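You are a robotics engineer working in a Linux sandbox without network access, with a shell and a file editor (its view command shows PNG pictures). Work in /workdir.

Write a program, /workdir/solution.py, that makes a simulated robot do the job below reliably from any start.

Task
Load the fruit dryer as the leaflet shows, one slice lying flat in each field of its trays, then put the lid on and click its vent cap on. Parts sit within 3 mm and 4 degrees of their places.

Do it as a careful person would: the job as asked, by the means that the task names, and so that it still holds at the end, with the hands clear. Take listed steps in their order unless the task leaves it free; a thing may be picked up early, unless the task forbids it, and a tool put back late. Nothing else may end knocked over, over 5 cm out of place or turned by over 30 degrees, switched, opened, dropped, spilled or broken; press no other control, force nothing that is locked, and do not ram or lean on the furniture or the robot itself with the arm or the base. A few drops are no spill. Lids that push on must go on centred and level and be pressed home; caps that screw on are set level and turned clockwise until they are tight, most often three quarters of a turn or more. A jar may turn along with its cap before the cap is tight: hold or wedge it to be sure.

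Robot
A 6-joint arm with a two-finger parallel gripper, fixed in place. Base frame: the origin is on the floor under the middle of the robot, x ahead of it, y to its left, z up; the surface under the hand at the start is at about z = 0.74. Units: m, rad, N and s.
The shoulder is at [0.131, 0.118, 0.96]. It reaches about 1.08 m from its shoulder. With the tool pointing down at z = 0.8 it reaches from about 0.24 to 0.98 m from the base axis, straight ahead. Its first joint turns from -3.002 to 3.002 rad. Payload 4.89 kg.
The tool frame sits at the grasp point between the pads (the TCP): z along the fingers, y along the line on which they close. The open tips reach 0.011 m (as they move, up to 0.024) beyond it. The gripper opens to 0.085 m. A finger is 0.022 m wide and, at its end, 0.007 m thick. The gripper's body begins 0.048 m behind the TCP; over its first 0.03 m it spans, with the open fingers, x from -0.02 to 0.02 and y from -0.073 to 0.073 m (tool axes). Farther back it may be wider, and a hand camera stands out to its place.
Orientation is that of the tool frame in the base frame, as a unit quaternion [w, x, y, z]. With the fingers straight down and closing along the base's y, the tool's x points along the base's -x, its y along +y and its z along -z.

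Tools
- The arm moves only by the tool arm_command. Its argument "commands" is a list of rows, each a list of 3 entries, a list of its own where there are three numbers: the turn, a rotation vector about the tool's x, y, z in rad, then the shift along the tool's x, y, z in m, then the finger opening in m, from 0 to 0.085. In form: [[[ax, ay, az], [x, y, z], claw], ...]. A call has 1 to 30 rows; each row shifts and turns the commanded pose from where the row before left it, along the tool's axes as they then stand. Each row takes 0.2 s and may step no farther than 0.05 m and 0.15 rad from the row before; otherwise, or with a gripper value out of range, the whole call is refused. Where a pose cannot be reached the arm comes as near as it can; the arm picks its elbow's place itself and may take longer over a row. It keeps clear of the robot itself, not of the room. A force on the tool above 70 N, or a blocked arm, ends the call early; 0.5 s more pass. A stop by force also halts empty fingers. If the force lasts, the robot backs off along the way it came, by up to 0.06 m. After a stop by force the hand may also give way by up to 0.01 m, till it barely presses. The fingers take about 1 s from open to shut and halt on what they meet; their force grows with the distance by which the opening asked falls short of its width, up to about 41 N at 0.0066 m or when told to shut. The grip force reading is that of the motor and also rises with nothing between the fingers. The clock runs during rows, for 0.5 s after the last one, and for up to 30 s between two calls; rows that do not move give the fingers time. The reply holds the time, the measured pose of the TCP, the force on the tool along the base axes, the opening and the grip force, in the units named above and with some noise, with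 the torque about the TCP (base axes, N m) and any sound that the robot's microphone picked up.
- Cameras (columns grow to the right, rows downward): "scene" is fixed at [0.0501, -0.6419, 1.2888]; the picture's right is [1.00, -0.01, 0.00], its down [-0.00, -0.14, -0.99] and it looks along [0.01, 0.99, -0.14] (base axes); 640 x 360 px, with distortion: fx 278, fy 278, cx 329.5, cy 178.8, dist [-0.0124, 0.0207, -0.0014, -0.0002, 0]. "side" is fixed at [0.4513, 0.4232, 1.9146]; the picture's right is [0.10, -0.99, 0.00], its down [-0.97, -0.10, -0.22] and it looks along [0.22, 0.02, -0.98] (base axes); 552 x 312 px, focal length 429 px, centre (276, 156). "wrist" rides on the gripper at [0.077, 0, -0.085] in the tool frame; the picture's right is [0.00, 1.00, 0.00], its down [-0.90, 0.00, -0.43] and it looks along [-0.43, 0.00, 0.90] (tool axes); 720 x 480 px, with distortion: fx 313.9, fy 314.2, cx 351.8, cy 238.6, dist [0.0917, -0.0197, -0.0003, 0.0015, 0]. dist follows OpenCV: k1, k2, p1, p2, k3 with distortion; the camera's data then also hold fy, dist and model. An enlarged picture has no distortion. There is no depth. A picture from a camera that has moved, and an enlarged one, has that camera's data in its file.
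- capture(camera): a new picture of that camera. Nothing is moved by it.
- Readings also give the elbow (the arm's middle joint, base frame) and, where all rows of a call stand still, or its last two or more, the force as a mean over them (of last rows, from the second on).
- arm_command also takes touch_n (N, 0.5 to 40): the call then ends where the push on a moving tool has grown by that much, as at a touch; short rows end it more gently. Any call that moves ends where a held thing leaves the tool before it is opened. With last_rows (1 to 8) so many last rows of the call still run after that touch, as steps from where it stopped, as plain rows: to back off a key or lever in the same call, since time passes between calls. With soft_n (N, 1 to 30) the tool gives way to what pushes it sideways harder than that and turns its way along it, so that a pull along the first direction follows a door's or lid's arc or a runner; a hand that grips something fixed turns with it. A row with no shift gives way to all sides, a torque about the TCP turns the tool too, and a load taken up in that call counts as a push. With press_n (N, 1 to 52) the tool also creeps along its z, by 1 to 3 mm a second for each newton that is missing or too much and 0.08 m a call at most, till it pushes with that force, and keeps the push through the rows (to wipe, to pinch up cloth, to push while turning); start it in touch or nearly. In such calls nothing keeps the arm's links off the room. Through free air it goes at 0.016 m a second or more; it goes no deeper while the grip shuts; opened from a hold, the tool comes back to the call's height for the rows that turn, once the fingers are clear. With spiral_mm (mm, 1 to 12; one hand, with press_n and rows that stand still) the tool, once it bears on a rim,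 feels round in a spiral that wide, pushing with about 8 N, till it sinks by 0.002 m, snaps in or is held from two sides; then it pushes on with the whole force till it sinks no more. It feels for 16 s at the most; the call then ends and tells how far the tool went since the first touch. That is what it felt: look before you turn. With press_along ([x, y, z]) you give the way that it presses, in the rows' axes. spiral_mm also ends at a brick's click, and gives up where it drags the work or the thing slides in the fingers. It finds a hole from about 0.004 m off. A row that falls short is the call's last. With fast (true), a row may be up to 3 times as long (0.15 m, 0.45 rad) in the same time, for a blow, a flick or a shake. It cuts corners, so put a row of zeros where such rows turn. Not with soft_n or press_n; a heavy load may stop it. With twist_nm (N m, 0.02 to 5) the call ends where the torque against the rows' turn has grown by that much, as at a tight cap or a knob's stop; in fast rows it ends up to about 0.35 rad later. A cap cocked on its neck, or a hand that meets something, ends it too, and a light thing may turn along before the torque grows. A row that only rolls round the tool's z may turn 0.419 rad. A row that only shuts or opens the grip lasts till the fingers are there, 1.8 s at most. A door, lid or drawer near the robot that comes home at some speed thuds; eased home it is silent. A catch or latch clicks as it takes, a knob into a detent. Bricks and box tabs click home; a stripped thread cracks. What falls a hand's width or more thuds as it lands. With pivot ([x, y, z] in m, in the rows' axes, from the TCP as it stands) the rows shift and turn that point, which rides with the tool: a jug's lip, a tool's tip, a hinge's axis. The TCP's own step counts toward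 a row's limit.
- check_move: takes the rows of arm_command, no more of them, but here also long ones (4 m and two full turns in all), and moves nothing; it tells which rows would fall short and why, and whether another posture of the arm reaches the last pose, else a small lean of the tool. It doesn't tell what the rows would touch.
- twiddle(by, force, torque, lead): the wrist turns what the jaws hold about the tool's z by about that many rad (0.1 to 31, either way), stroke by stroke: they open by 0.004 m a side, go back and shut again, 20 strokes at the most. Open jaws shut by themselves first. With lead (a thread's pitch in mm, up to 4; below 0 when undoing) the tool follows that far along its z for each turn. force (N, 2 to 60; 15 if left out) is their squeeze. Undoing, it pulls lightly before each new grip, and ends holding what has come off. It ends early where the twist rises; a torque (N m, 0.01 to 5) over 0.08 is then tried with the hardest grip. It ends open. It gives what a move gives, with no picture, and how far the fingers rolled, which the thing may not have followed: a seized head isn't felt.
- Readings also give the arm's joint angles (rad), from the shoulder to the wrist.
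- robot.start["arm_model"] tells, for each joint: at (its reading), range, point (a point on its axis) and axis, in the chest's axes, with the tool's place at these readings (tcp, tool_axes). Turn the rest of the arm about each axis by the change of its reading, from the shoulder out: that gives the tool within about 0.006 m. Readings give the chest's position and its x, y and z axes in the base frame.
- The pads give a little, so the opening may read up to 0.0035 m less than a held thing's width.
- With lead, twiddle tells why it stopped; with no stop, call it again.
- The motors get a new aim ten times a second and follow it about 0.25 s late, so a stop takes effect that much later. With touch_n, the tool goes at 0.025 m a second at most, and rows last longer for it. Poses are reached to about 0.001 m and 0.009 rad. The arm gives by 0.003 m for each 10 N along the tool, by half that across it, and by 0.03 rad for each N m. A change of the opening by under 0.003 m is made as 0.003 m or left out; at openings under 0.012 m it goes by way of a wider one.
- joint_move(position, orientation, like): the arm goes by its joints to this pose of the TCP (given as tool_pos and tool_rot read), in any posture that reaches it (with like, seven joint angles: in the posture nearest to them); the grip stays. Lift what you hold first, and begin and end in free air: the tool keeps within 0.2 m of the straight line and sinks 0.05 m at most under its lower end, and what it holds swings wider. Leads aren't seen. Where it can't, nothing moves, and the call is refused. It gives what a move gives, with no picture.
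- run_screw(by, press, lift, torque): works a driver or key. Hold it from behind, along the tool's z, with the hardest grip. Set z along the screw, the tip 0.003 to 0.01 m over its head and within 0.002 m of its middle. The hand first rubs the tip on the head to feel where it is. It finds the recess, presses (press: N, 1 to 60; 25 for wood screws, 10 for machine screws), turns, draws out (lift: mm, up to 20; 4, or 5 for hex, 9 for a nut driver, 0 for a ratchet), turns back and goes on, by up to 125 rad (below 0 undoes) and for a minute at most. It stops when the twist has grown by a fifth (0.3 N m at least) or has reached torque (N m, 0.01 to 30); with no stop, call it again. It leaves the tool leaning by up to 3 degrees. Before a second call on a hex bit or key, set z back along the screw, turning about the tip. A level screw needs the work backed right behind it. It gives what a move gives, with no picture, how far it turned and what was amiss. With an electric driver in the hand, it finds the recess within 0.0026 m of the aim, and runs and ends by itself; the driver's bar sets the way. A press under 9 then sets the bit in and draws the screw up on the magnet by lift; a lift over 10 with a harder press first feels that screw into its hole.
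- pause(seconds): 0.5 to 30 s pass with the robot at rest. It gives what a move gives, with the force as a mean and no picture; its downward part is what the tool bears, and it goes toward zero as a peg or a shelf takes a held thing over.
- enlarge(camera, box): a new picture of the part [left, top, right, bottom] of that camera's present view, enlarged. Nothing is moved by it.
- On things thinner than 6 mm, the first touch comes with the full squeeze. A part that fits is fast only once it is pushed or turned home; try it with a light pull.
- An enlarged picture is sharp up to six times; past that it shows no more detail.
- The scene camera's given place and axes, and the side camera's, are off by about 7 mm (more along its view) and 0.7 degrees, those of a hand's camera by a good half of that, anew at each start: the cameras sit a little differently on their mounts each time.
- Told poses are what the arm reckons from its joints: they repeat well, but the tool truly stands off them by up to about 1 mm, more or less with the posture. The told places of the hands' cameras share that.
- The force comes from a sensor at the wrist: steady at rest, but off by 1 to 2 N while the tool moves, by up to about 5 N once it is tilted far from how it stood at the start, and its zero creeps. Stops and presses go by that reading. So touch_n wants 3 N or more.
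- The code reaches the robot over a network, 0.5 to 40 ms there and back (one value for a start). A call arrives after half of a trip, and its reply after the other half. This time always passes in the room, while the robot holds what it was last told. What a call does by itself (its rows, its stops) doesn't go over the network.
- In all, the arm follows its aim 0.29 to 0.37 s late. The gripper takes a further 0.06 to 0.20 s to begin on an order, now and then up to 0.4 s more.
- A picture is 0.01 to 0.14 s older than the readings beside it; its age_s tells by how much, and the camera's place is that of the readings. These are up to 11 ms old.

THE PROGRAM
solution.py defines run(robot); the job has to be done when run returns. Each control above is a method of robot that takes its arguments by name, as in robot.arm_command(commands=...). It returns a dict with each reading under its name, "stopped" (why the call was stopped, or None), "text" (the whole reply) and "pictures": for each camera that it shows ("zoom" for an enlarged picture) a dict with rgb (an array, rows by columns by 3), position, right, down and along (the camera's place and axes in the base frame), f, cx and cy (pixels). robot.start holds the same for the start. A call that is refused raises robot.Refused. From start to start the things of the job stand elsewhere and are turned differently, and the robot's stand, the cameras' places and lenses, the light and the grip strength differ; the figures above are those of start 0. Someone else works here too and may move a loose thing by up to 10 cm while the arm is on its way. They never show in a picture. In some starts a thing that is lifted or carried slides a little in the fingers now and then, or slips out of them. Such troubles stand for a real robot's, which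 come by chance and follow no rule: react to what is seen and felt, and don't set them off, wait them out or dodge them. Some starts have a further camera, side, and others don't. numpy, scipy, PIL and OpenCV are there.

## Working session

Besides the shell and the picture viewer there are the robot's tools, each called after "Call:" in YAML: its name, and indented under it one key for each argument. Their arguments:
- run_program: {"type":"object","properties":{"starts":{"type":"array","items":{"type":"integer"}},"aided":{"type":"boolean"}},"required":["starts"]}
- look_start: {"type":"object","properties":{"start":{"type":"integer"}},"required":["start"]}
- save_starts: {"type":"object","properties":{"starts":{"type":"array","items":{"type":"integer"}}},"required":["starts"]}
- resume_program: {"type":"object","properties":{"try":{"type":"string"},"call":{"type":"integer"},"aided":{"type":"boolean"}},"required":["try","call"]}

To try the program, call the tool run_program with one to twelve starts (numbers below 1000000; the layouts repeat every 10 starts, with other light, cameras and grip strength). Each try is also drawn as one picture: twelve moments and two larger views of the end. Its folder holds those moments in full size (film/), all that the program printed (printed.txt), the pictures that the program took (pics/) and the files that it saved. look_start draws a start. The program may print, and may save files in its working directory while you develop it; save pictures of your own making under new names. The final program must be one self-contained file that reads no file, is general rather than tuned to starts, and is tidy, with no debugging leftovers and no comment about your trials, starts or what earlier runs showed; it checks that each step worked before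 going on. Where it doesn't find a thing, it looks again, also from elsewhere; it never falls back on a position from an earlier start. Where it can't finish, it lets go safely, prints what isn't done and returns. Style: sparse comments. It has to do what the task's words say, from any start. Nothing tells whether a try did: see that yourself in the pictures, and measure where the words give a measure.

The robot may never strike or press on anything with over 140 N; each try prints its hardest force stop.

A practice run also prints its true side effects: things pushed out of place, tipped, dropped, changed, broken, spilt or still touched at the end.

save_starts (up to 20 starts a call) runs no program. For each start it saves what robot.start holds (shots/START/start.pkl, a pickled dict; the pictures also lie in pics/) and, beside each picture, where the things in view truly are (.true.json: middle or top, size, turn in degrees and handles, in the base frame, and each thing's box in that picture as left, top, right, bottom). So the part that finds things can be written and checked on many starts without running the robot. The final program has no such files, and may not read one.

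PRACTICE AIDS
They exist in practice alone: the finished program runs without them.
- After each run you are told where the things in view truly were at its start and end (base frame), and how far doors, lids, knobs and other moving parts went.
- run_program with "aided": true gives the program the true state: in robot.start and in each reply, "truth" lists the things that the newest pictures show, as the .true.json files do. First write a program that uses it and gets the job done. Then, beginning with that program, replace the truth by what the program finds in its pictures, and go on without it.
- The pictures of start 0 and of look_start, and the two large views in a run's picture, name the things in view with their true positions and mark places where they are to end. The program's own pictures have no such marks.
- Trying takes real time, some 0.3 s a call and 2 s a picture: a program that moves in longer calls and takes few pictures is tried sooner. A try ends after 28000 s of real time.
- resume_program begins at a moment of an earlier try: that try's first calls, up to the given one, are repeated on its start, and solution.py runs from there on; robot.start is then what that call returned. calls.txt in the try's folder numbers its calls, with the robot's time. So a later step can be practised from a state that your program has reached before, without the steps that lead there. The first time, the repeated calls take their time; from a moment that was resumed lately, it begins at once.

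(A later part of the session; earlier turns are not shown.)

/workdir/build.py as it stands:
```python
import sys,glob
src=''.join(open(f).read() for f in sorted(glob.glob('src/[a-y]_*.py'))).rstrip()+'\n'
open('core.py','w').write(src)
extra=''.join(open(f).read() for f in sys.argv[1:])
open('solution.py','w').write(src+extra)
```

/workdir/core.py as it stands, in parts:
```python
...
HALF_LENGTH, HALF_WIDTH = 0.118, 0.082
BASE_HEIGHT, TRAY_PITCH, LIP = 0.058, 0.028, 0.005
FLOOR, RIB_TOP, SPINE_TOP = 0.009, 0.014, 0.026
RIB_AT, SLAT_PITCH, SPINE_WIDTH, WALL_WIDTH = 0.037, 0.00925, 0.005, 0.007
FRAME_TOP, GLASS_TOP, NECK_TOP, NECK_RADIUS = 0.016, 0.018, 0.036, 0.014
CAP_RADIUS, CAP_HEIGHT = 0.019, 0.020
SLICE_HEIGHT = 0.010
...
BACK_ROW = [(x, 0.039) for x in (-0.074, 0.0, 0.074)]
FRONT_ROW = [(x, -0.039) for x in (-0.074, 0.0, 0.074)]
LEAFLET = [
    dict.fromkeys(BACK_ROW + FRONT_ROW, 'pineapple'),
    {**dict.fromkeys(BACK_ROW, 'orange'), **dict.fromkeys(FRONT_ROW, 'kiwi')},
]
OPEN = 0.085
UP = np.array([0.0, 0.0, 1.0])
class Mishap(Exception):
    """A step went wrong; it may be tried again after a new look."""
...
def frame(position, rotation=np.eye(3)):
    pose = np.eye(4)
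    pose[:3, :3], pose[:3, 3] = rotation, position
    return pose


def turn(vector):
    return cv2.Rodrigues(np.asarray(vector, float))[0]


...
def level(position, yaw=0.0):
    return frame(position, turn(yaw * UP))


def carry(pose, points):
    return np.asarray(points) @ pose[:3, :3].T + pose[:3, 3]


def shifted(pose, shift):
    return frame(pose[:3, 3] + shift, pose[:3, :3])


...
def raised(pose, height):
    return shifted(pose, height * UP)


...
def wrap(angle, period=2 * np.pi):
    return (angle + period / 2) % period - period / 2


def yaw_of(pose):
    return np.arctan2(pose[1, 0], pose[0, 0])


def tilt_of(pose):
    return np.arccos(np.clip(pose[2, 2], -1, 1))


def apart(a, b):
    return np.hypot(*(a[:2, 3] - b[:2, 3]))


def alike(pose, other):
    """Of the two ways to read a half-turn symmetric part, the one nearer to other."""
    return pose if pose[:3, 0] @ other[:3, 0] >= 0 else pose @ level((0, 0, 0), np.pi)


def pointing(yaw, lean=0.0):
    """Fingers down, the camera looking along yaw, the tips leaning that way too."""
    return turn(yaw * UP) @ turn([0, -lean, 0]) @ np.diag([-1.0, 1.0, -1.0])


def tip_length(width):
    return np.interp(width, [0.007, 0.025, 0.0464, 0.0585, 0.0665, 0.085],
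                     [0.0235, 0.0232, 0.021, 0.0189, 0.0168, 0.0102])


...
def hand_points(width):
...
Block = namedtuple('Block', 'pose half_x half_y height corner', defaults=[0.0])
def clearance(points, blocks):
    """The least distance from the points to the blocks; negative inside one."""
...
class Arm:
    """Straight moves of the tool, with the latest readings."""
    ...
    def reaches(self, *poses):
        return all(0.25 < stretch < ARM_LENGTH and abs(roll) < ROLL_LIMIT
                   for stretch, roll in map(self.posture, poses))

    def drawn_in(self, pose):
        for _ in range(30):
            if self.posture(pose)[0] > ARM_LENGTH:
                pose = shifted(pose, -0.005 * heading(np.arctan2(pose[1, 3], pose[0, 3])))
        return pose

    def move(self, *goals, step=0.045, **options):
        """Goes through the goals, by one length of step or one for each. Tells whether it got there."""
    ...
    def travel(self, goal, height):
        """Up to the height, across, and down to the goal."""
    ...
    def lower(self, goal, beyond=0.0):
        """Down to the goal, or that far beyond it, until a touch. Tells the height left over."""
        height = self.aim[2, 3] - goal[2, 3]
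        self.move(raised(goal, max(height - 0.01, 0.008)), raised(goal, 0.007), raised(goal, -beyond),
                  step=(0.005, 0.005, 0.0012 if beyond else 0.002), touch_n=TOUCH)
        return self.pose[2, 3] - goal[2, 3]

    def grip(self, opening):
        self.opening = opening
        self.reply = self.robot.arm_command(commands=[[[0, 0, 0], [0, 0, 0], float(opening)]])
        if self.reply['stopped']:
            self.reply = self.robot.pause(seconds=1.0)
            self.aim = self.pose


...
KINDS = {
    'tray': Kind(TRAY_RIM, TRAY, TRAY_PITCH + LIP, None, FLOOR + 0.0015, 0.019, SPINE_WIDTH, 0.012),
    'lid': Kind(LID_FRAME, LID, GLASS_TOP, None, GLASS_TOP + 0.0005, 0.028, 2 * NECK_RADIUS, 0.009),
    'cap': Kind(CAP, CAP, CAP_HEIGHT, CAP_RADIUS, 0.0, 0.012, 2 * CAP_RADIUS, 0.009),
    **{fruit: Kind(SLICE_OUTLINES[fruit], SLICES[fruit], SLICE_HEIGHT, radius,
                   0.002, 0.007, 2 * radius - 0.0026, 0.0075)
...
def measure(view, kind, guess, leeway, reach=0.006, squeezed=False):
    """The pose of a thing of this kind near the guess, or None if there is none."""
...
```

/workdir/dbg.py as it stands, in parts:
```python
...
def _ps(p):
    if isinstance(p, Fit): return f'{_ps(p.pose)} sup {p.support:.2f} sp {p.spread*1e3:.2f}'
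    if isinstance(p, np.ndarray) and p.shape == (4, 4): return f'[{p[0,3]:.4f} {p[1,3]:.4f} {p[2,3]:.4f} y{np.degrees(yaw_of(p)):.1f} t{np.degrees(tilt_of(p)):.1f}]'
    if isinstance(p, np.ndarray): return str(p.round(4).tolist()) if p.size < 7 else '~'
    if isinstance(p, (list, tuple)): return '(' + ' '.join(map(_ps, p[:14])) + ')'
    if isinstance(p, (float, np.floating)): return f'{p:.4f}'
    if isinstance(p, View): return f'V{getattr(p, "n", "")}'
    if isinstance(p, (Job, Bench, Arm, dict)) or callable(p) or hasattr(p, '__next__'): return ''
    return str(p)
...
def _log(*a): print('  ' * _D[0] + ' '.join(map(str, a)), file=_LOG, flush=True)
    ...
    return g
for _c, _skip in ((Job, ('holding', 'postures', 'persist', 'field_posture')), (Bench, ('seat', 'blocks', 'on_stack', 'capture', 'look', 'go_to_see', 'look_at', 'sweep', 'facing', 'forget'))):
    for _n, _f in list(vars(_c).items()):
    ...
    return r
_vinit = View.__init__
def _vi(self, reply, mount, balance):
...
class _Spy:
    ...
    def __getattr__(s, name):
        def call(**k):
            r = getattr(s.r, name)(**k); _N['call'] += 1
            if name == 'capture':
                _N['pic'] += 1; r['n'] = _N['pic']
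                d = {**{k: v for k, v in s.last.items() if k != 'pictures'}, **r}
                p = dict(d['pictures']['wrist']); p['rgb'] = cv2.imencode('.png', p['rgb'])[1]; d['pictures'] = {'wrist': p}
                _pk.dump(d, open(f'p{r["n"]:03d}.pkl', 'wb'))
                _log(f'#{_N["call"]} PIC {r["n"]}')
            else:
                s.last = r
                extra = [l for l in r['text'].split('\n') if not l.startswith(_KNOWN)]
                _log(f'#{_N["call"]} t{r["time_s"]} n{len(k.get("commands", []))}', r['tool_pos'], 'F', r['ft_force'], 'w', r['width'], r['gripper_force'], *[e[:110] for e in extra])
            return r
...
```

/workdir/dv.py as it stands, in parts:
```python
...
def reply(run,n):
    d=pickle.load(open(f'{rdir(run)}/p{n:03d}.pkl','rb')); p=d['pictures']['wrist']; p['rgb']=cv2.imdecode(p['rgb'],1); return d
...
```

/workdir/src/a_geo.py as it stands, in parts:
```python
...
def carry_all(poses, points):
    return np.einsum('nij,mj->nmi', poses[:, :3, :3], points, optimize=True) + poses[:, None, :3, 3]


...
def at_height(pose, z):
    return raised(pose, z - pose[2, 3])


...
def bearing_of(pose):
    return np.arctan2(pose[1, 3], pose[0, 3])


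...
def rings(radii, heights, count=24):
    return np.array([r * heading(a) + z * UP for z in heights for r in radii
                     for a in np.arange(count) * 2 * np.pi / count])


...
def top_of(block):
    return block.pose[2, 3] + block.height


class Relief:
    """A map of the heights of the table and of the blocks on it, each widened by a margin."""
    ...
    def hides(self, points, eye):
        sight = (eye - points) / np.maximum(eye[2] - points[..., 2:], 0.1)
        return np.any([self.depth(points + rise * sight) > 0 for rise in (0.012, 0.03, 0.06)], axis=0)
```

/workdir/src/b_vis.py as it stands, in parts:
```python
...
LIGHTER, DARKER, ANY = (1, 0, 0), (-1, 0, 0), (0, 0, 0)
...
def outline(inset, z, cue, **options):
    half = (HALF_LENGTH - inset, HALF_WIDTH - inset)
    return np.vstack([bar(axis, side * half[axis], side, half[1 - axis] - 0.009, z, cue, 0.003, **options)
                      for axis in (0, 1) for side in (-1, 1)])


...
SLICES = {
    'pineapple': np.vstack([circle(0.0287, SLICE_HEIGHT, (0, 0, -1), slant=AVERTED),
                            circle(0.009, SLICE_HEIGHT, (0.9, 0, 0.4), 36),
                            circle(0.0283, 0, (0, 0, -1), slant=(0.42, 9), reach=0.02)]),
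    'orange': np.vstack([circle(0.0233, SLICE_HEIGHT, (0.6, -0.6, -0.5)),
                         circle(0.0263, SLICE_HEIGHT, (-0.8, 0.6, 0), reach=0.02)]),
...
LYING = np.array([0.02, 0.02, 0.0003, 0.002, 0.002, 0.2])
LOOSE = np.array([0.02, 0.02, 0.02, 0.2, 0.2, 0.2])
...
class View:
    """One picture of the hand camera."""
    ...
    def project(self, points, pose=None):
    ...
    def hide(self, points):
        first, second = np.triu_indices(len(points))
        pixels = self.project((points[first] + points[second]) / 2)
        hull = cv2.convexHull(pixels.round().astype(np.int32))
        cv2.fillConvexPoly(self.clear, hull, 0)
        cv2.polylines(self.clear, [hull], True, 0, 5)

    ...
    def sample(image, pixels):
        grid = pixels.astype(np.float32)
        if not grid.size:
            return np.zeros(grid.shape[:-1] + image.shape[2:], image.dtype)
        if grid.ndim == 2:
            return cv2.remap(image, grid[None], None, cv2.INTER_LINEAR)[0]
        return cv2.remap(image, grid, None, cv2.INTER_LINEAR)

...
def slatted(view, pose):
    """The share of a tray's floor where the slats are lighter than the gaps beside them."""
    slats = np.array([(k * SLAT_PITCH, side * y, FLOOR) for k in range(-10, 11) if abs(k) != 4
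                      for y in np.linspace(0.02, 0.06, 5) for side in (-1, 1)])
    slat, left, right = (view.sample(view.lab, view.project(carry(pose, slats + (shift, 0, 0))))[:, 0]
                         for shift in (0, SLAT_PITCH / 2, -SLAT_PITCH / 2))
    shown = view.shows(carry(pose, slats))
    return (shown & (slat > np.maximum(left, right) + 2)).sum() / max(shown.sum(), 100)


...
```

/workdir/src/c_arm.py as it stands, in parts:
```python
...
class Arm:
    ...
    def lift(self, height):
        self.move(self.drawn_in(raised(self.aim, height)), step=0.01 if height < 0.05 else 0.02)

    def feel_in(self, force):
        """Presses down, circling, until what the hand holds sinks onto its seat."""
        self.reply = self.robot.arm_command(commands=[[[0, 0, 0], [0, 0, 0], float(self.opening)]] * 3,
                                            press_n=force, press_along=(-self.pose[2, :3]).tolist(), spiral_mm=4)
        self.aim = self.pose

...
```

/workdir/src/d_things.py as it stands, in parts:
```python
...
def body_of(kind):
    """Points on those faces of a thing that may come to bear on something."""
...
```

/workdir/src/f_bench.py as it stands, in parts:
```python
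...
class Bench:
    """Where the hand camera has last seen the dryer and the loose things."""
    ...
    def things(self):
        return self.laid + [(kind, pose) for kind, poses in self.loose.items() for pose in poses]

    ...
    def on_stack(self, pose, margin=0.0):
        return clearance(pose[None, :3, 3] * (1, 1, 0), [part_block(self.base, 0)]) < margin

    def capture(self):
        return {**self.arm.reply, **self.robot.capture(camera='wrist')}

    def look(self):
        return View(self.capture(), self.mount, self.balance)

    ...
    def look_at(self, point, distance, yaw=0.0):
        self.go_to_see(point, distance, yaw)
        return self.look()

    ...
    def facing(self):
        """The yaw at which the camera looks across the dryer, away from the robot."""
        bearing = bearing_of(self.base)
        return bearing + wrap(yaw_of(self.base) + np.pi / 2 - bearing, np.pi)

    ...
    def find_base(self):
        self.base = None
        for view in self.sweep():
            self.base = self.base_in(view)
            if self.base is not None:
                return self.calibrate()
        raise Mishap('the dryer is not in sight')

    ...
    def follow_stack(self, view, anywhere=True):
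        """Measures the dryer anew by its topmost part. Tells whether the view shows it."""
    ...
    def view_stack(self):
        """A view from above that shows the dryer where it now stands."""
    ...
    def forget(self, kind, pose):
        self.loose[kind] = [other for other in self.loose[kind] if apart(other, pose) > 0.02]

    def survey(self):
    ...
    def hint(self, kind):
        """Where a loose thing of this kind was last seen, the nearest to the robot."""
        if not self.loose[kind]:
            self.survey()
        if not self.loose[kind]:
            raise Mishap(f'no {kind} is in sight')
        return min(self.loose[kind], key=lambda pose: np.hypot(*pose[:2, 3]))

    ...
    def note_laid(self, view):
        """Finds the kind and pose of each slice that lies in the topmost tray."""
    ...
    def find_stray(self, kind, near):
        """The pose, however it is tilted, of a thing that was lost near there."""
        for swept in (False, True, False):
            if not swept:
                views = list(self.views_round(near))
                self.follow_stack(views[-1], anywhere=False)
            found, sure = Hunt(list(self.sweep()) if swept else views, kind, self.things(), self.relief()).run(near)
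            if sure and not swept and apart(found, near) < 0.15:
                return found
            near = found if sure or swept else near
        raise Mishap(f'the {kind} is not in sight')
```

```bash
cd /workdir && sed -i 's/max(shown.sum(), 100)/max(shown.sum(), 150)/' src/b_vis.py && cat > src/e_hunt.py <<'E'
class Hunt:
    """Seeks the pose of a fallen thing that best explains several views."""

    def __init__(self, views, kind, things, relief):
        self.views, self.kind, self.relief = views, kind, relief
        self.shape, self.body = KINDS[kind], body_of(kind)
        self.known = [pose for each, pose in things if each == kind]
        edges = self.shape.edges
        if kind == 'tray':
            edges = edges[edges[:, 2] != FLOOR]
        self.edges = edges[::len(edges) // (40 if self.shape.radius else 130)]
        self.random = np.random.default_rng(0)
        if self.shape.radius:
            self.skin = self.skin_of()
            self.evidence = [self.evidence_in(view) for view in views]

    def skin_of(self):
        """Points on the coloured faces, with normals as long as their share of a face's area."""
        radius, height = self.shape.radius, self.shape.height
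        face = rings(radius * np.array([0.5, 0.75, 0.92]), [0], 14)
        points = [face, face + height * UP]
        normals = [np.tile(side * UP / len(face), (len(face), 1)) for side in (-1, 1)]
        if self.kind == 'cap':
            points.append(rings([radius], height * np.array([0.1, 0.5, 0.9]), 14))
            normals.append(points[-1] * (1, 1, 0) * 2 * height / radius ** 2 / len(face))
        return np.vstack(points), np.vstack(normals)

    def evidence_in(self, view):
        """1 for the thing's colour, -1 for another, 0 where that colour is accounted for."""
        unexplained = copy(view)
        unexplained.clear = view.clear.copy()
        for pose in self.known:
            unexplained.hide(carry(pose, self.body))
        coloured = cv2.morphologyEx(view.coloured(self.kind).astype(np.uint8), cv2.MORPH_CLOSE, np.ones((5, 5)))
        return np.float32(np.where(coloured, unexplained.clear, -1.0 * view.clear))

    @staticmethod
    def pick(image, pixels):
        height, width = image.shape[:2]
        x, y = (np.clip(pixels[..., i] + 0.5, 0, size - 1).astype(int) for i, size in enumerate((width, height)))
        return image[y, x]

    def blur(self, reach):
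        """Prepares each view's edge directions, as doubled angles, at that scale."""
        self.directions = []
        for view in self.views:
            sigma = max(500 * reach, 0.8)
            lab = cv2.GaussianBlur(view.lab, (0, 0), sigma)
            dx, dy = (cv2.Sobel(lab, cv2.CV_32F, i, 1 - i, scale=sigma / 8) for i in (1, 0))
            size = (dx * dx + dy * dy).sum(2) + 1.0
            self.directions.append(((dx + 1j * dy) ** 2).sum(2) * view.clear / size)

    def marks(self, poses, index):
        """How well the edges, and the colours, of the thing in each pose agree with one view."""
        view, edges = self.views[index], self.edges
        camera = view.pose[:3, 3]
        eye = np.einsum('ni,nij->nj', camera - poses[:, :3, 3], poses[:, :3, :3])
        way = eye / np.linalg.norm(eye, axis=1, keepdims=True)
        slant = (eye @ edges[:, 3:6].T - (edges[:, :3] * edges[:, 3:6]).sum(1)) / np.maximum(eye[:, 2:], 1e-3)
        points = carry_all(poses, edges[:, :3])
        pixels = view.project(points)
        along = view.project(carry_all(poses, edges[:, :3] + 1e-3 * np.cross(UP, edges[:, 3:6]))) - pixels
        turned = np.exp(-2j * np.arctan2(along[..., 1], along[..., 0]))
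        due = (slant >= edges[:, 9]) & (slant < edges[:, 10])
        strength = -(self.pick(self.directions[index], pixels) * turned).real * ~self.relief.hides(points, camera)
        edge_mark = np.maximum(way[:, 2], 0) * (strength * due).sum(1) / (due.sum(1) + 1)
        if not self.shape.radius:
            return edge_mark, 0 * edge_mark
        points = carry_all(poses, self.skin[0])
        area = np.maximum(way @ self.skin[1].T, 0) * ~self.relief.hides(points, camera)
        return edge_mark, (area * self.pick(self.evidence[index], view.project(points))).sum(1)

    def score(self, poses):
        scores = []
        for some in np.array_split(poses, len(poses) // 2000 + 1):
            marks = np.mean([self.marks(some, index) for index in range(len(self.views))], axis=0)
            sunk = np.clip(self.relief.depth(carry_all(some, self.body)) - 0.006, 0, 0.01).mean(1)
            scores.append(marks.sum(0) - 100 * sunk)
        return np.concatenate(scores)

    def scatter(self, poses, shift, angle):
        poses = poses.copy()
        turns = Rotation.from_rotvec(self.random.normal(size=(len(poses), 3)) * angle).as_matrix()
        poses[:, :3, :3] = turns @ poses[:, :3, :3]
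        poses[:, :3, 3] += self.random.normal(size=(len(poses), 3)) * shift
        return poses

    def guesses(self, near):
        if not self.shape.radius:
            poses = self.scatter(np.tile(level(near[:3, 3], yaw_of(near)), (40000, 1, 1)), 0.05, 0.25)
            poses[:, 2, 3] += self.relief.depth(carry_all(poses, self.body)).max(1)
            return poses
        points = near[:3, 3] + self.random.uniform(-0.6, 0.6, (300000, 3))
        points[:, 2] += self.relief.depth(points) + self.random.uniform(0.005, 0.04, len(points))
        votes = sum(self.pick(cv2.blur(evidence, (9, 9)), view.project(points)).clip(-0.3, 1)
                    for view, evidence in zip(self.views, self.evidence))
        poses = np.tile(np.eye(4), (12000, 1, 1))
        poses[:, :3, :3] = Rotation.random(len(poses), random_state=0).as_matrix()
        poses[:, :3, 3] = np.repeat(points[np.argsort(-votes)[:1500]], 8, 0) - self.shape.height / 2 * poses[:, :3, 2]
        return poses

    def run(self, near):
        """The best pose that small random changes lead to, and whether it is to be believed."""
        poses = self.guesses(near)
        for keep, reach in ((120, 0.008), (60, 0.006), (30, 0.004), (16, 0.002), (8, 0.001), (4, 0.0005)):
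            self.blur(reach)
            poses = poses[np.argsort(-self.score(poses))[:keep]]
            for _ in range(4):
                count = 1800 // keep
                trials = self.scatter(np.repeat(poses, count, 0), reach / 2, reach / (self.shape.radius or 0.16))
                trials[::count] = poses
                poses = trials[self.score(trials).reshape(keep, count).argmax(1) + count * np.arange(keep)]
        scores = self.score(poses)
        pose = poses[scores.argmax()]
        if self.kind in SLICES and pose[2, 2] < 0:
            pose = pose @ frame(SLICE_HEIGHT * UP, turn((np.pi, 0, 0)))
        return pose, scores.max() > 0.25


E
cat > src/g_job.py <<'E'
# ---------------------------------------------------------------- the hand

HELD = {'tray': np.array([0.005, 0.003, 0.004, 0.08, 0.08, 0.05]),
        'lid': np.array([0.005, 0.003, 0.004, 0.08, 0.08, 0.05]),
        'cap': np.array([0.005, 0.003, 0.004, 0.002, 0.002, 0.05]),
        **dict.fromkeys(SLICES, np.array([0.005, 0.005, 0.0002, 0.08, 0.08, 0.05]))}
MARGIN = 0.0015
LEANS = (-0.95, 0.3)


def upright(pose):
    """The same place and tilt, without any yaw."""
    axis = np.cross(UP, pose[:3, 2])
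    return frame(pose[:3, 3], turn(axis * tilt_of(pose) / (np.linalg.norm(axis) + 1e-12)))


def grasp(kind, thing, yaw, lean):
    """The tool's pose that holds a thing, its finger tips just clear of what lies under them."""
    shape, rotation = KINDS[kind], pointing(yaw, lean)
    tips = shape.floor + MARGIN + 0.011 * abs(np.sin(lean))
    back = tip_length(shape.thickness) - (shape.contact - tips) / np.cos(lean)
    return upright(thing) @ frame(shape.contact * UP - back * rotation[:, 2], rotation)


def pinch(kind, thing, yaw, lean, aside, depth):
    """The tool's pose that holds a round thing, the tips that deep past the middle of its rim."""
    shape, rotation = KINDS[kind], pointing(yaw, lean)
    offset = rotation @ (aside, 0, depth - tip_length(shape.thickness))
    return upright(thing) @ frame(shape.height / 2 * UP + offset, rotation)


class Hand:
    """Takes, carries and sets down one thing at a time, and keeps note of one that went astray."""

    def __init__(self, arm, bench):
        self.arm, self.bench = arm, bench
        self.held = self.hold = self.stray = None
        self.origins = {kind: [] for kind in KINDS}

    @property
    def load(self):
        return self.arm.pose @ self.hold

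    def holding(self):
        """Whether the thing is between the fingers. A slice is gripped too lightly to feel."""
        if self.held not in SLICES:
            return abs(self.arm.width - KINDS[self.held].thickness) < (0.0015 if self.held == 'tray' else 0.004)
        view = self.bench.look()
        face = view.project(carry(self.load, rings((0.012, 0.016), [SLICE_HEIGHT / 2])))
        return view.sample(np.float32(view.coloured(self.held)), face).mean() > 0.3

    def roomiest(self, kind, poses, blocks, enough):
        """The index of the first pose within reach that leaves the hand enough room, else of the roomiest."""
        shape, options = KINDS[kind], []
        hand = hand_points(shape.thickness + 2 * shape.play)
        leaflet = Block(level(self.bench.base[:3, 3], self.bench.facing()) @ level((0.33, 0, 0)), 0.2, 1.0, 0.35)
        for index, pose in enumerate(poses):
            if self.arm.reaches(pose, raised(pose, 0.06)):
                near = [block for block in blocks if apart(block.pose, pose) < 0.3] + [leaflet]
                options.append((min(clearance(carry(pose, hand), near), enough), -index))
                if options[-1][0] == enough:
                    break
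        return -max(options)[1] if options else None

    def choose_grasp(self, kind, thing, postures):
        blocks = [block for block in self.bench.blocks(but=thing) if top_of(block) > thing[2, 3] + 0.005]
        index = self.roomiest(kind, [grasp(kind, thing, *posture) for posture in postures], blocks, 0.005)
        return None if index is None else postures[index]

    def hover(self, kind, pose):
        shape = KINDS[kind]
        self.arm.opening = shape.thickness + 2 * shape.play
        self.arm.travel(self.arm.drawn_in(raised(pose, 0.05 if shape.radius else 0.1)), self.bench.cruise)

    def close_on(self, kind, thing):
        self.arm.grip(KINDS[kind].thickness if kind in SLICES else 0.0)
        self.held, self.hold = kind, np.linalg.inv(self.arm.pose) @ thing
        self.hold[1, 3] = 0

    def take(self, kind, thing, postures):
        """Grips a loose thing where a last look shows it. Tells the pose that it has there."""
        arm, bench, shape = self.arm, self.bench, KINDS[kind]
        posture = self.choose_grasp(kind, thing, postures)
        if posture is None:
            bench.forget(kind, thing)
            raise Mishap(f'the {kind} is out of reach')
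        yaw, lean = posture
        self.hover(kind, grasp(kind, thing, yaw, lean))
        view = bench.look()
        seen = measure(view, kind, thing, np.array([0.02, 0.02, 0.005, 0.01, 0.01, 0.1]), 0.01)
        bench.forget(kind, thing)
        self.stray = kind, thing
        if seen is None:
            raise Mishap(f'the {kind} is not where it was')
        if not shape.radius:
            yaw += wrap(yaw_of(seen) - yaw_of(thing))
        thing = level(seen[:3, 3], yaw if shape.radius else yaw_of(seen))
        pose = grasp(kind, thing, yaw, lean)
        if not shape.radius:
            arm.move(raised(pose, 0.04))
        if arm.lower(pose, 0.011 if kind in SLICES else 0.0) > 0.003:
            raise Mishap(f'the fingers met something above the {kind}')
        if kind in SLICES:
            # The finger tips have felt the height that the slice lies at, which places it along the line of sight.
            ground = carry(arm.pose, hand_points(arm.width))[:, 2].min() if arm.reply['stopped'] else seen[2, 3]
            sight = seen[:3, 3] + SLICE_HEIGHT * UP - view.pose[:3, 3]
            thing = shifted(thing, sight * (ground - seen[2, 3]) / sight[2])
            arm.move(grasp(kind, thing, yaw, lean), step=0.004)
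        elif arm.reply['stopped']:
            arm.move(raised(arm.aim, MARGIN))
        self.close_on(kind, thing)
        try:
            self.check_hold()
        except Mishap:
            self.held = None
            raise
        self.origins[kind].append(thing)
        return thing

    def check_hold(self):
        """Measures how the thing lies in the fingers, and returns the view with it blanked out."""
        kind, view, expected = self.held, self.bench.look(), self.load
        seen = measure(view, kind, expected, HELD[kind], 0.01, kind in SLICES)
        if seen is None or (apart(seen, expected) > 0.005 if kind in SLICES else not self.holding()):
            raise Mishap(f'the {kind} does not lie in the fingers as it should')
        if KINDS[kind].radius:
            view.hide(carry(seen, body_of(kind)))
        if kind not in SLICES:
            self.hold = np.linalg.inv(view.tool) @ seen
        return view

    def route(self, goal):
        """Poses that lead to above the goal, no higher than the hand and its load have to go."""
        arm, relief = self.arm, self.bench.relief(0.02)
        body = np.vstack([hand_points(arm.width), carry(self.hold, body_of(self.held))])
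        line = [arm.aim] + arm.line(arm.aim, goal, 0.015)
        needs = np.array([pose[2, 3] + relief.depth(carry(pose, body)).max() + 0.016 for pose in line])
        heights = np.minimum(np.maximum.accumulate(needs), np.maximum.accumulate(needs[::-1])[::-1])
        heights = heights.max() - (heights.max() - np.maximum(heights[:-1], heights[1:])) // 0.02 * 0.02
        path = []
        for height, legs in groupby(range(len(heights)), heights.__getitem__):
            legs = list(legs)
            path += [at_height(line[index], height) for index in (legs[0], legs[-1] + 1)]
        return [arm.drawn_in(pose) for pose in path]

    def carry_over(self, goal, check):
        """Brings the tool above the goal; where the load seems to slip, it is checked first."""
        for _ in range(6):
            if self.arm.move(*self.route(goal), step=0.03):
                return
            if not self.arm.felt_slip:
                break
            check()
        raise Mishap(f'the {self.held} could not be carried: {self.arm.reply["stopped"]}')

    def carry_to(self, target):
        self.carry_over(target @ np.linalg.inv(self.hold), self.check_hold)
        return self.check_hold()

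    def lower_onto(self, target, beyond):
        """Lowers the held thing until it bears. Tells the height left over."""
        for _ in range(4):
            short = self.arm.lower(target @ np.linalg.inv(self.hold), beyond)
            if not self.arm.felt_slip or short < 0.001:
                break
            self.check_hold()
        return short

    def release(self, gap):
        self.arm.grip(KINDS[self.held].thickness + gap)
        self.held = self.stray = None
        self.arm.lift(0.035)

    def set_down(self, target):
        soft = self.held in SLICES
        if self.lower_onto(target, 0.001 if soft else 0.004) > 0.003:
            raise Mishap(f'the {self.held} caught on something')
        self.release(0.0047 if soft else 0.014)

    def resting_pose(self):
        """The tool's pose that lays the held thing, as level as may be, on a free place that one came from."""
        kind, blocks = self.held, self.bench.blocks()
        body = body_of(kind)
        home = max(self.origins[kind], key=lambda pose: min(clearance(carry(raised(pose, 0.006), body), blocks), 0.005))
        if not KINDS[kind].radius:
            return alike(home, self.load) @ np.linalg.inv(self.hold)
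        lean = np.clip(np.arctan2(-self.hold[0, 2], -self.hold[2, 2]), *LEANS)
        middle = carry(self.hold, KINDS[kind].height / 2 * UP)
        points = np.vstack([carry(self.hold, body), hand_points(self.arm.width)])
        yaw, poses = yaw_of(self.arm.aim) + np.pi, []
        for turned in sorted(np.arange(-12, 12) * np.pi / 12, key=abs):
            rotation = pointing(yaw + turned, lean)
            pose = frame(home[:3, 3] - rotation @ middle, rotation)
            poses.append(raised(pose, home[2, 3] - carry(pose, points)[:, 2].min()))
        index = self.roomiest(kind, poses, [block for block in blocks if top_of(block) > home[2, 3] + 0.005], 0.005)
        if index is None:
            raise Mishap(f'there is no place for the {kind}')
        return poses[index]

    def put_back(self):
        def check():
            if not self.holding():
                raise Mishap(f'the {kind} slipped out of the fingers')

        kind, pose = self.held, self.resting_pose()
        self.carry_over(pose, check)
        for _ in range(4):
            self.arm.lower(pose, 0.001 if kind in SLICES else 0.01)
            if not self.arm.felt_slip:
                break
        place = self.load
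        self.release(0.014)
        self.stray = kind, place

    def let_go(self):
        """Puts back what the hand holds, or else sets it down where it is, and lifts the hand clear."""
        arm, bench = self.arm, self.bench
        try:
            if self.held and self.holding():
                self.put_back()
        except Mishap:
            if self.holding():
                arm.lower(raised(arm.aim, bench.relief().depth(carry(self.load, body_of(self.held))).max()), 0.005)
        if self.held:
            self.stray, self.held = (self.held, self.load), None
        if arm.opening < 0.06 and arm.aim[2, 3] < bench.cruise:
            arm.grip(max(arm.width + 0.005, 0.013))
        arm.lift(max(bench.cruise - arm.aim[2, 3], 0))
        arm.grip(OPEN)

    def pick_up(self, kind, thing, random):
        """Grips a thing that lies askew or on others, and puts it back where it came from."""
        shape, options = KINDS[kind], []
        if shape.radius:
            for yaw, lean, aside, depth in product(np.arange(24) * np.pi / 12, np.arange(-15, 15) * 0.2,
                                                   (0, 0.006, -0.006), (0.007, 0.0025)):
                if kind == 'cap' or abs(lean) < 2:
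                    left = abs(lean - np.clip(lean, *LEANS))
                    cost = 3 * left + 0.5 * abs(lean) + 60 * abs(aside) - 60 * depth
                    options.append((cost, pinch(kind, thing, yaw, lean, aside, depth)))
        else:
            own = yaw_of(np.linalg.inv(upright(thing)) @ thing)
            for yaw, lean in product(np.arange(0, 6, np.pi if kind == 'tray' else np.pi / 2), np.arange(-3, 3) * 0.15):
                options.append((2 * abs(lean), grasp(kind, thing, own + yaw, lean)))
        options = [(cost + np.arccos(-pose[2, 2]) + random.uniform(0, 0.3), pose)
                   for cost, pose in options if pose[2, 2] < -0.5]
        poses = [pose for _, pose in sorted(options, key=lambda option: option[0])]
        table = Block(level((*thing[:2, 3], self.bench.table)), 1.0, 1.0, 0.0)
        index = self.roomiest(kind, poses, self.bench.blocks() + [table], 0.002)
        if index is None:
            raise Mishap(f'the {kind} is out of reach')
        self.hover(kind, poses[index])
        self.arm.move(raised(poses[index], 0.04))
        if self.arm.lower(poses[index]) > 0.005:
            raise Mishap(f'the fingers met something above the {kind}')
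        self.close_on(kind, thing)
        if not self.holding():
            self.held = None
            raise Mishap(f'the fingers missed the {kind}')
        self.put_back()


# ---------------------------------------------------------------- the job

STEPS = ['find the dryer', 'set the first tray', 'fill it', 'set the second tray', 'fill it',
         'put the lid on', 'put the cap on', 'click the cap home']


class Job:
    def __init__(self, robot):
        self.arm = Arm(robot)
        self.bench = Bench(robot, self.arm)
        self.hand = Hand(self.arm, self.bench)
        self.random = np.random.default_rng(0)
        self.done = self.nudges = 0

    def advance(self):
        """Looks at how things stand, and does what comes next."""
        bench = self.bench
        if not self.done:
            bench.find_base()
            bench.survey()
            self.done = 1
        elif self.hand.stray:
            self.recover(*self.hand.stray)
        else:
            view, parts = bench.view_stack(), len(bench.stack)
            if 'lid' in bench.stack:
                self.close_vent(view)
            elif not parts or self.fill(view, LEAFLET[parts - 1]):
                self.done = 2 * parts + 1
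                self.stack_up('tray' if parts < len(LEAFLET) else 'lid')

    def recover(self, kind, near):
        """Finds a thing that went astray, and brings it to lie flat and free again."""
        bench, hand, shape = self.bench, self.hand, KINDS[kind]
        hand.stray = None
        thing = bench.find_stray(kind, near)
        others = [block for block in bench.blocks() if block not in bench.board] if False else bench.blocks()
        if not shape.radius and self.seated(kind, thing):
            return self.add_to_stack(kind)
        flat = tilt_of(thing) < (0.12 if shape.radius else 0.04)
        if bench.on_stack(thing):
            if kind in SLICES and self.slide_home(kind, thing):
                return
        elif flat and thing[2, 3] < max(map(top_of, bench.board), default=bench.table) + 0.004 - 0.012 * (not shape.radius) \
                and clearance(carry(raised(thing, 0.005), body_of(kind)), others) > 0.002:
            return bench.loose[kind].append(level(thing[:3, 3], yaw_of(thing)))
        hand.stray = kind, thing
        hand.pick_up(kind, thing, self.random)

    def slide_home(self, fruit, piece):
        bench = self.bench
        field = min(map(bench.field, BACK_ROW + FRONT_ROW), key=lambda field: apart(field, piece))
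        if self.nudges > 2 or tilt_of(piece) > 0.7 or any(apart(field, other) < 0.02 for _, other in bench.laid):
            self.nudges = 0
            return False
        if apart(piece, field) < 0.004 and tilt_of(piece) < 0.06:
            self.nudges = 0
            return True
        self.nudges += 1
        self.hand.stray = fruit, piece
        self.nudge(fruit, piece, field)
        return True

    def seated(self, kind, pose):
        seat = self.bench.seat(len(self.bench.stack))
        return abs(pose[2, 3] - seat[2, 3]) < 0.002 and tilt_of(pose) < 0.015 and apart(pose, seat) < 0.01

    def add_to_stack(self, kind):
        self.bench.stack.append(kind)
        self.bench.laid = []
        self.done += 1

    def postures(self, kind, thing, leans=(0.0, 0.1, 0.2)):
        """Yaws and leans for a tray or the lid, the same on the table as on the dryer."""
        seat, postures = self.bench.seat(len(self.bench.stack)), []
        for lean, side in product(leans, (0, 1)):
            turned = (np.pi / 2 if kind == 'lid' else np.pi) + side * np.pi
            pose = grasp(kind, seat, yaw_of(seat) + turned, lean)
            if self.arm.reaches(pose, raised(pose, 0.03)):
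                postures.append((yaw_of(alike(thing, seat)) + turned, lean))
        return postures

    def draw_near(self, tray):
        """Pulls a tray by its near wall to a free place where the hand reaches its middle."""
        arm, bench = self.arm, self.bench
        seen = measure(bench.look_at(tray[:3, 3], 0.3, bearing_of(tray)), 'tray', tray, LYING, 0.01)
        bench.forget('tray', tray)
        self.hand.stray = 'tray', tray
        if seen is None:
            raise Mishap('the tray is not where it was')
        blocks = [block for block in bench.blocks() if top_of(block) > bench.table + 0.005]
        rim = carry(seen, outline(0, 0, ANY)[::3, :3])
        shifts = [np.array([x, y, 0]) for x, y in product(np.arange(-0.3, 0.1, 0.01), repeat=2)]
        for shift in sorted(shifts, key=np.linalg.norm):
            goal = shifted(seen, shift)
            poses = [raised(grasp('tray', goal, *posture), 0.13) for posture in self.postures('tray', goal, [0])]
            if any(map(arm.reaches, poses)) and all(clearance(rim + share * shift, blocks) > 0.008 * share
                                                    for share in np.linspace(1, 0.1, 10)):
                break
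        else:
            raise Mishap('there is no room to draw the tray near')
        wall = HALF_WIDTH - WALL_WIDTH / 2
        poses = [grasp('tray', seen @ level((x, y, 0.002)), yaw_of(seen) + side, lean) for lean, x, y, side in
                 product((0, 0.15, -0.15, 0.3, -0.3), (0.06, -0.06, 0.085, -0.085), (wall, -wall), (0, np.pi))]
        poses = [pose for pose in poses if arm.reaches(shifted(pose, shift))]
        index = self.hand.roomiest('tray', poses, blocks, 0.005)
        if index is None:
            raise Mishap('the tray is out of reach')
        arm.opening = 0.025
        arm.travel(raised(poses[index], 0.05), bench.cruise)
        if arm.lower(poses[index]) > 0.004:
            raise Mishap('the fingers met something above the tray')
        arm.grip(0.0)
        if abs(arm.width - WALL_WIDTH) > 0.003:
            raise Mishap('the fingers missed the tray')
        arm.move(shifted(poses[index], shift), step=0.015)
        arm.grip(0.025)
        self.hand.stray = None
        bench.loose['tray'].append(goal)
        return goal

    def stack_up(self, kind):
        """Sets a tray or the lid on the dryer."""
        bench, hand = self.bench, self.hand
        thing = bench.hint(kind)
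        if kind == 'tray' and hand.choose_grasp(kind, thing, self.postures(kind, thing)) is None:
            thing = self.draw_near(thing)
        thing = hand.take(kind, thing, self.postures(kind, thing))
        seat = alike(bench.seat(len(bench.stack)), thing)
        hand.carry_to(seat)
        hand.set_down(seat)
        hand.stray = kind, seat
        seen = measure(bench.look_at(raised(seat, TRAY_PITCH)[:3, 3], 0.24, bench.facing()), kind, seat, LOOSE)
        if seen is None or not self.seated(kind, seen):
            raise Mishap(f'the {kind} is not seated')
        hand.stray = None
        self.add_to_stack(kind)

    def field_posture(self, fruit, field):
        """The diagonal of a field along which the fingers fit, and the lean that reaches it."""
        yaw = bearing_of(field) + wrap(yaw_of(field) + np.pi / 4 - bearing_of(field), np.pi / 2)
        for lean in np.arange(0, 0.5, 0.04):
            if self.arm.reaches(raised(grasp(fruit, field, yaw, lean), 0.05)):
                return yaw, lean
        raise Mishap('a field of the tray is out of reach')

    def lay(self, fruit, place):
        """Lays a slice in a field of the topmost tray."""
        bench, hand = self.bench, self.hand
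        yaw, lean = self.field_posture(fruit, bench.field(place))
        turns = sorted(np.arange(-7, 8) * 0.25, key=abs)
        hand.take(fruit, bench.hint(fruit), [(yaw + bench.askew + each, lean) for each in turns])
        bench.follow_stack(hand.carry_to(level(bench.field(place)[:3, 3], yaw)))
        field = bench.field(place)
        hand.set_down(level(field[:3, 3], yaw + wrap(yaw_of(field) + np.pi / 4 - yaw, np.pi / 2)))
        bench.laid.append((fruit, field))

    def nudge(self, fruit, piece, field):
        """Slides a slice to the middle of its field with the finger tips on its top."""
        arm = self.arm
        rotation = pointing(*self.field_posture(fruit, field))
        top = carry(piece, SLICE_HEIGHT * UP)
        tips = top + (0.011 * abs(rotation[2, 0]) + 0.02 * np.sin(tilt_of(piece))) * UP
        pose = frame(tips - tip_length(0.028) * rotation[:, 2], rotation)
        shift = (field[:3, 3] - top) * (1, 1, 0)
        arm.opening = 0.028
        arm.travel(raised(pose, 0.03), self.bench.cruise)
        if abs(arm.lower(pose, 0.006)) < 0.005:
            if tilt_of(piece) < 0.04 and piece[2, 3] < field[2, 3] + 0.002:
                arm.move(raised(arm.aim, -0.0006), shifted(raised(arm.aim, -0.0006), shift), step=0.001)
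            else:
                arm.move(shifted(arm.aim, shift), step=0.001, press_n=3.0)
        arm.lift(0.04)

    def fill(self, view, wanted):
        """Does the next thing that the topmost tray needs. Tells whether it needed nothing."""
        bench, vacant = self.bench, dict(wanted)
        expected = len(bench.laid)
        bench.note_laid(view)
        for fruit, piece in bench.laid:
            place = min(wanted, key=lambda place: apart(piece, bench.field(place)))
            if apart(piece, bench.field(place)) > 0.0018:
                self.nudge(fruit, piece, bench.field(place))
                return False
            if vacant.pop(place, None) != fruit:
                bench.laid = [entry for entry in bench.laid if entry[1] is not piece]
                self.hand.stray = fruit, piece
                self.hand.pick_up(fruit, piece, self.random)
                return False
        for place, fruit in product(vacant, set(wanted.values())):
            floor = view.project(carry(bench.field(place), rings((0.012, 0.02, 0.027), [SLICE_HEIGHT])))
            if view.sample(np.float32(view.coloured(fruit)), floor).mean() > 0.3:
                self.hand.stray = fruit, bench.field(place)
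                raise Mishap(f'a slice of {fruit} does not lie flat')
        if vacant:
            place = max(vacant, key=lambda place: apart(bench.field(place), bench.hint(vacant[place])))
            self.lay(vacant[place], place)
        return not vacant

    def close_vent(self, view):
        cap = measure(view, 'cap', raised(self.bench.top, GLASS_TOP + 0.002), np.array([0.01, 0.01, 0.003, 0.002, 0.002, 0]))
        if cap is None or apart(cap, self.bench.top) > 0.003:
            self.done = STEPS.index('put the cap on')
            self.put_cap()
        elif self.done == STEPS.index('click the cap home'):
            self.press_cap()
        self.done += 1

    def put_cap(self):
        arm, bench, hand = self.arm, self.bench, self.hand
        cap = bench.hint('cap')
        # Far out, the hand leans with its camera on top, clear of the table.
        postures = [(bearing_of(cap) + aside + np.pi * (lean > 0.3), -lean if lean > 0.3 else lean)
                    for lean in np.arange(0, 1.15, 0.05) for aside in (0, 0.15, -0.15, 0.3, -0.3)]
        cap = hand.take('cap', cap, postures)
        neck = level(raised(bench.top, GLASS_TOP)[:3, 3], yaw_of(cap) + bearing_of(bench.top) - bearing_of(cap))
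        hand.carry_to(neck)
        hand.lower_onto(raised(neck, NECK_TOP - GLASS_TOP), 0.008)
        if hand.holding():
            arm.feel_in(8)
        if not hand.holding() or hand.load[2, 3] > neck[2, 3] + 0.008:
            raise Mishap('the cap did not go onto the neck')
        hand.release(0.016)

    def press_cap(self):
        arm, bench = self.arm, self.bench
        height = GLASS_TOP + CAP_HEIGHT + 0.002 + tip_length(0.012)
        pose = frame(bench.top[:3, 3] + height * UP, pointing(bench.facing()))
        arm.opening = 0.012
        arm.travel(raised(pose, 0.03), bench.cruise)
        arm.lower(pose, 0.004)
        arm.move(raised(arm.aim, -0.015), step=0.0005, touch_n=28)
        short = arm.pose[2, 3] - pose[2, 3]
        arm.lift(0.04)
        if short > 0.003:
            raise Mishap('the cap does not go home')


def run(robot):
    job, best, idle = Job(robot), (0, 0), 0
    while job.done < len(STEPS) and idle < 25:
        try:
            job.advance()
        except (Mishap, robot.Refused) as mishap:
            print(f'Looking again: {mishap}')
            job.hand.let_go()
            job.bench.askew = job.random.uniform(-0.25, 0.25)
        progress = job.done, len(job.bench.laid)
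        best, idle = max(best, progress), 0 if progress > best else idle + 1
    if job.done < len(STEPS):
        job.hand.let_go()
        print('Not done: ' + ', '.join(STEPS[job.done:]))
    else:
        print('The dryer is loaded and closed.')
E
python - <<'E'
s=open('/workdir/dbg.py').read()
s=s.replace("(Job, Bench, Arm, dict)","(Job, Bench, Arm, Hand, Hunt, Relief, dict, np.random.Generator)")
s=s.replace("((Job, ('holding', 'postures', 'persist', 'field_posture')), (Bench, ('seat', 'blocks', 'on_stack', 'capture', 'look', 'go_to_see', 'look_at', 'sweep', 'facing', 'forget')))",
"((Job, ('postures', 'advance', 'field_posture', 'seated')), (Hand, ('roomiest', 'route', 'hover', 'carry_over', 'choose_grasp')), (Bench, ('seat', 'blocks', 'on_stack', 'capture', 'look', 'go_to_see', 'look_at', 'sweep', 'facing', 'forget', 'field', 'things', 'relief', 'views_round', 'hint', 'note')))")
s=s.replace("p[:14]","p[:3]")
s=s.replace("_vinit = View.__init__","""_hinit, _hrun = Hunt.__init__, Hunt.run
def _hi(self, views, kind, things, relief):
    _hinit(self, views, kind, things, relief); self.things = things
def _hr(self, near):
    t = _tm.process_time(); r = _hrun(self, near); ns = [v.n for v in self.views]
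    m = np.array([self.marks(r[0][None], i) for i in range(len(ns))])[..., 0]
    _pk.dump(dict(ns=ns, kind=self.kind, things=self.things, blocks=_B[0], near=near, found=r), open(f'h{ns[0]:03d}.pkl', 'wb'))
    c = carry(r[0], UP * {'tray': 0.0165, 'lid': 0.018}.get(self.kind, self.shape.height / 2))
    T = [(np.linalg.norm(x['centre'] - c), x['centre'], x['tilt']) for x in _T[0] if self.kind in x['name']]
    _log('HUNT', self.kind, ns, _ps(r[0]), r[1], 'marks', m.T.round(2).tolist(), 'truth', _ps(min(T)) if T else '', 'cpu', round(_tm.process_time() - t))
    return r
Hunt.__init__, Hunt.run = _hi, _hr
_B, _T = [None], [[]]
_rinit = Relief.__init__
def _ri(self, table, blocks, margin=0.0):
    _rinit(self, table, blocks, margin); _B[0] = (table, [tuple(b) for b in blocks], margin)
Relief.__init__ = _ri
_vinit = View.__init__""")
s=s.replace("_N['pic'] += 1; r['n'] = _N['pic']","_N['pic'] += 1; r['n'] = _N['pic']; _T[0] = r.get('truth') or []")
open('/workdir/dbg.py','w').write(s)
E
python - <<'E'
s=open('/workdir/src/g_job.py').read()
s=s.replace("        others = [block for block in bench.blocks() if block not in bench.board] if False else bench.blocks()\n","")
s=s.replace('''        flat = tilt_of(thing) < (0.12 if shape.radius else 0.04)
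        if bench.on_stack(thing):
            if kind in SLICES and self.slide_home(kind, thing):
                return
        elif flat and thing[2, 3] < max(map(top_of, bench.board), default=bench.table) + 0.004 - 0.012 * (not shape.radius) \\
                and clearance(carry(raised(thing, 0.005), body_of(kind)), others) > 0.002:
            return bench.loose[kind].append(level(thing[:3, 3], yaw_of(thing)))
''','''        if bench.on_stack(thing):
            if kind in SLICES and self.slide_home(kind, thing):
                return
        elif bench.lies_free(kind, thing):
            return bench.loose[kind].append(level(thing[:3, 3], yaw_of(thing)))
''')
open('/workdir/src/g_job.py','w').write(s)
s=open('/workdir/src/f_bench.py').read()
s=s.replace('''    def capture(self):''','''    def lies_free(self, kind, pose):
        """Whether a thing lies flat on the table, or a slice on the board, with room to take it."""
        grounds = [self.table] + [top_of(block) for block in self.board if kind in SLICES]
        others = [block for block in self.blocks() if top_of(block) > pose[2, 3] + 0.005]
        return (tilt_of(pose) < (0.12 if KINDS[kind].radius else 0.04)
                and min(abs(pose[2, 3] - ground) for ground in grounds) < 0.004
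                and clearance(carry(pose, body_of(kind)), others) > (0.005 if KINDS[kind].radius else -0.003))

    def capture(self):''')
s=s.replace("self.things(), self.relief()).run(near)","self.things(), self.relief(-0.002)).run(near)")
open('/workdir/src/f_bench.py','w').write(s)
E
python build.py dbg.py && python -c "import core" && python -m pyflakes core.py 2>&1 | head
```

```text
python3.13: No module named pyflakes
```

```bash
cd /workdir && python - <<'E'
s=open('src/g_job.py').read()
s=s.replace("        expected = len(bench.laid)\n","")
s=s.replace('''        self.stray = kind, thing
        if seen is None:''','''        self.origins[kind].insert(0, level(thing[:3, 3], yaw_of(thing)))
        self.stray = kind, thing
        if seen is None:''')
s=s.replace('''        self.origins[kind].append(thing)
''','')
s=s.replace('''        body = body_of(kind)
        home = max(self.origins[kind], key=lambda pose: min(clearance(carry(raised(pose, 0.006), body), blocks), 0.005))
''','''        body, below = body_of(kind), level((*self.load[:2, 3], self.bench.table), yaw_of(self.load))
        home = max(self.origins[kind] + [below],
                   key=lambda pose: min(clearance(carry(raised(pose, 0.008), body), blocks), 0.003))
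''')
s=s.replace("        self.done = self.nudges = 0\n","        self.done, self.nudges, self.pressed = 0, 0, False\n")
s=s[:s.index("    def close_vent")]+'''    def close_vent(self, view):
        bench = self.bench
        cap = measure(view, 'cap', raised(bench.top, GLASS_TOP + 0.002), HELD['cap'])
        if cap is None or apart(cap, bench.top) > 0.003:
            self.done, self.pressed = STEPS.index('put the cap on'), False
            self.put_cap()
        elif not self.pressed:
            self.done = STEPS.index('click the cap home')
            self.press_cap()
        else:
            self.done = len(STEPS)

'''+s[s.index("    def put_cap"):]
s=s.replace('''        if not hand.holding() or hand.load[2, 3] > neck[2, 3] + 0.008:
''','''        if 'snap' not in arm.reply['text'] and not (hand.holding() and hand.load[2, 3] < neck[2, 3] + 0.008):
''')
s=s.replace('''            raise Mishap('the cap does not go home')
''','''            raise Mishap('the cap does not go home')
        self.pressed = True
''')
s=s.replace('''            if kind in SLICES and self.slide_home(kind, thing):
                return
''','''            if kind in SLICES and self.slide_home(kind, thing):
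                return
            if kind == 'cap' and apart(thing, bench.top) < 0.003 and tilt_of(thing) < 0.1:
                return
''')
open('src/g_job.py','w').write(s)
E
python build.py dbg.py && python -c "import core"
cat > res.py <<'E'
"""Checks the last truth of each aided try against the leaflet."""
import sys,glob,os,re
from dv import *
for d in sorted(glob.glob(f'runs/{int(sys.argv[1]):03d}_start*')):
    L=open(d+'/log.txt').read()
    print(d,'hunts',L.count('HUNT'),'nudges',L.count('> nudge'),'snaps',L.count('heard: snap'),'thuds',L.count('thud'),'left',L.count('left the tool'))
E
```

```text
(no output)
```

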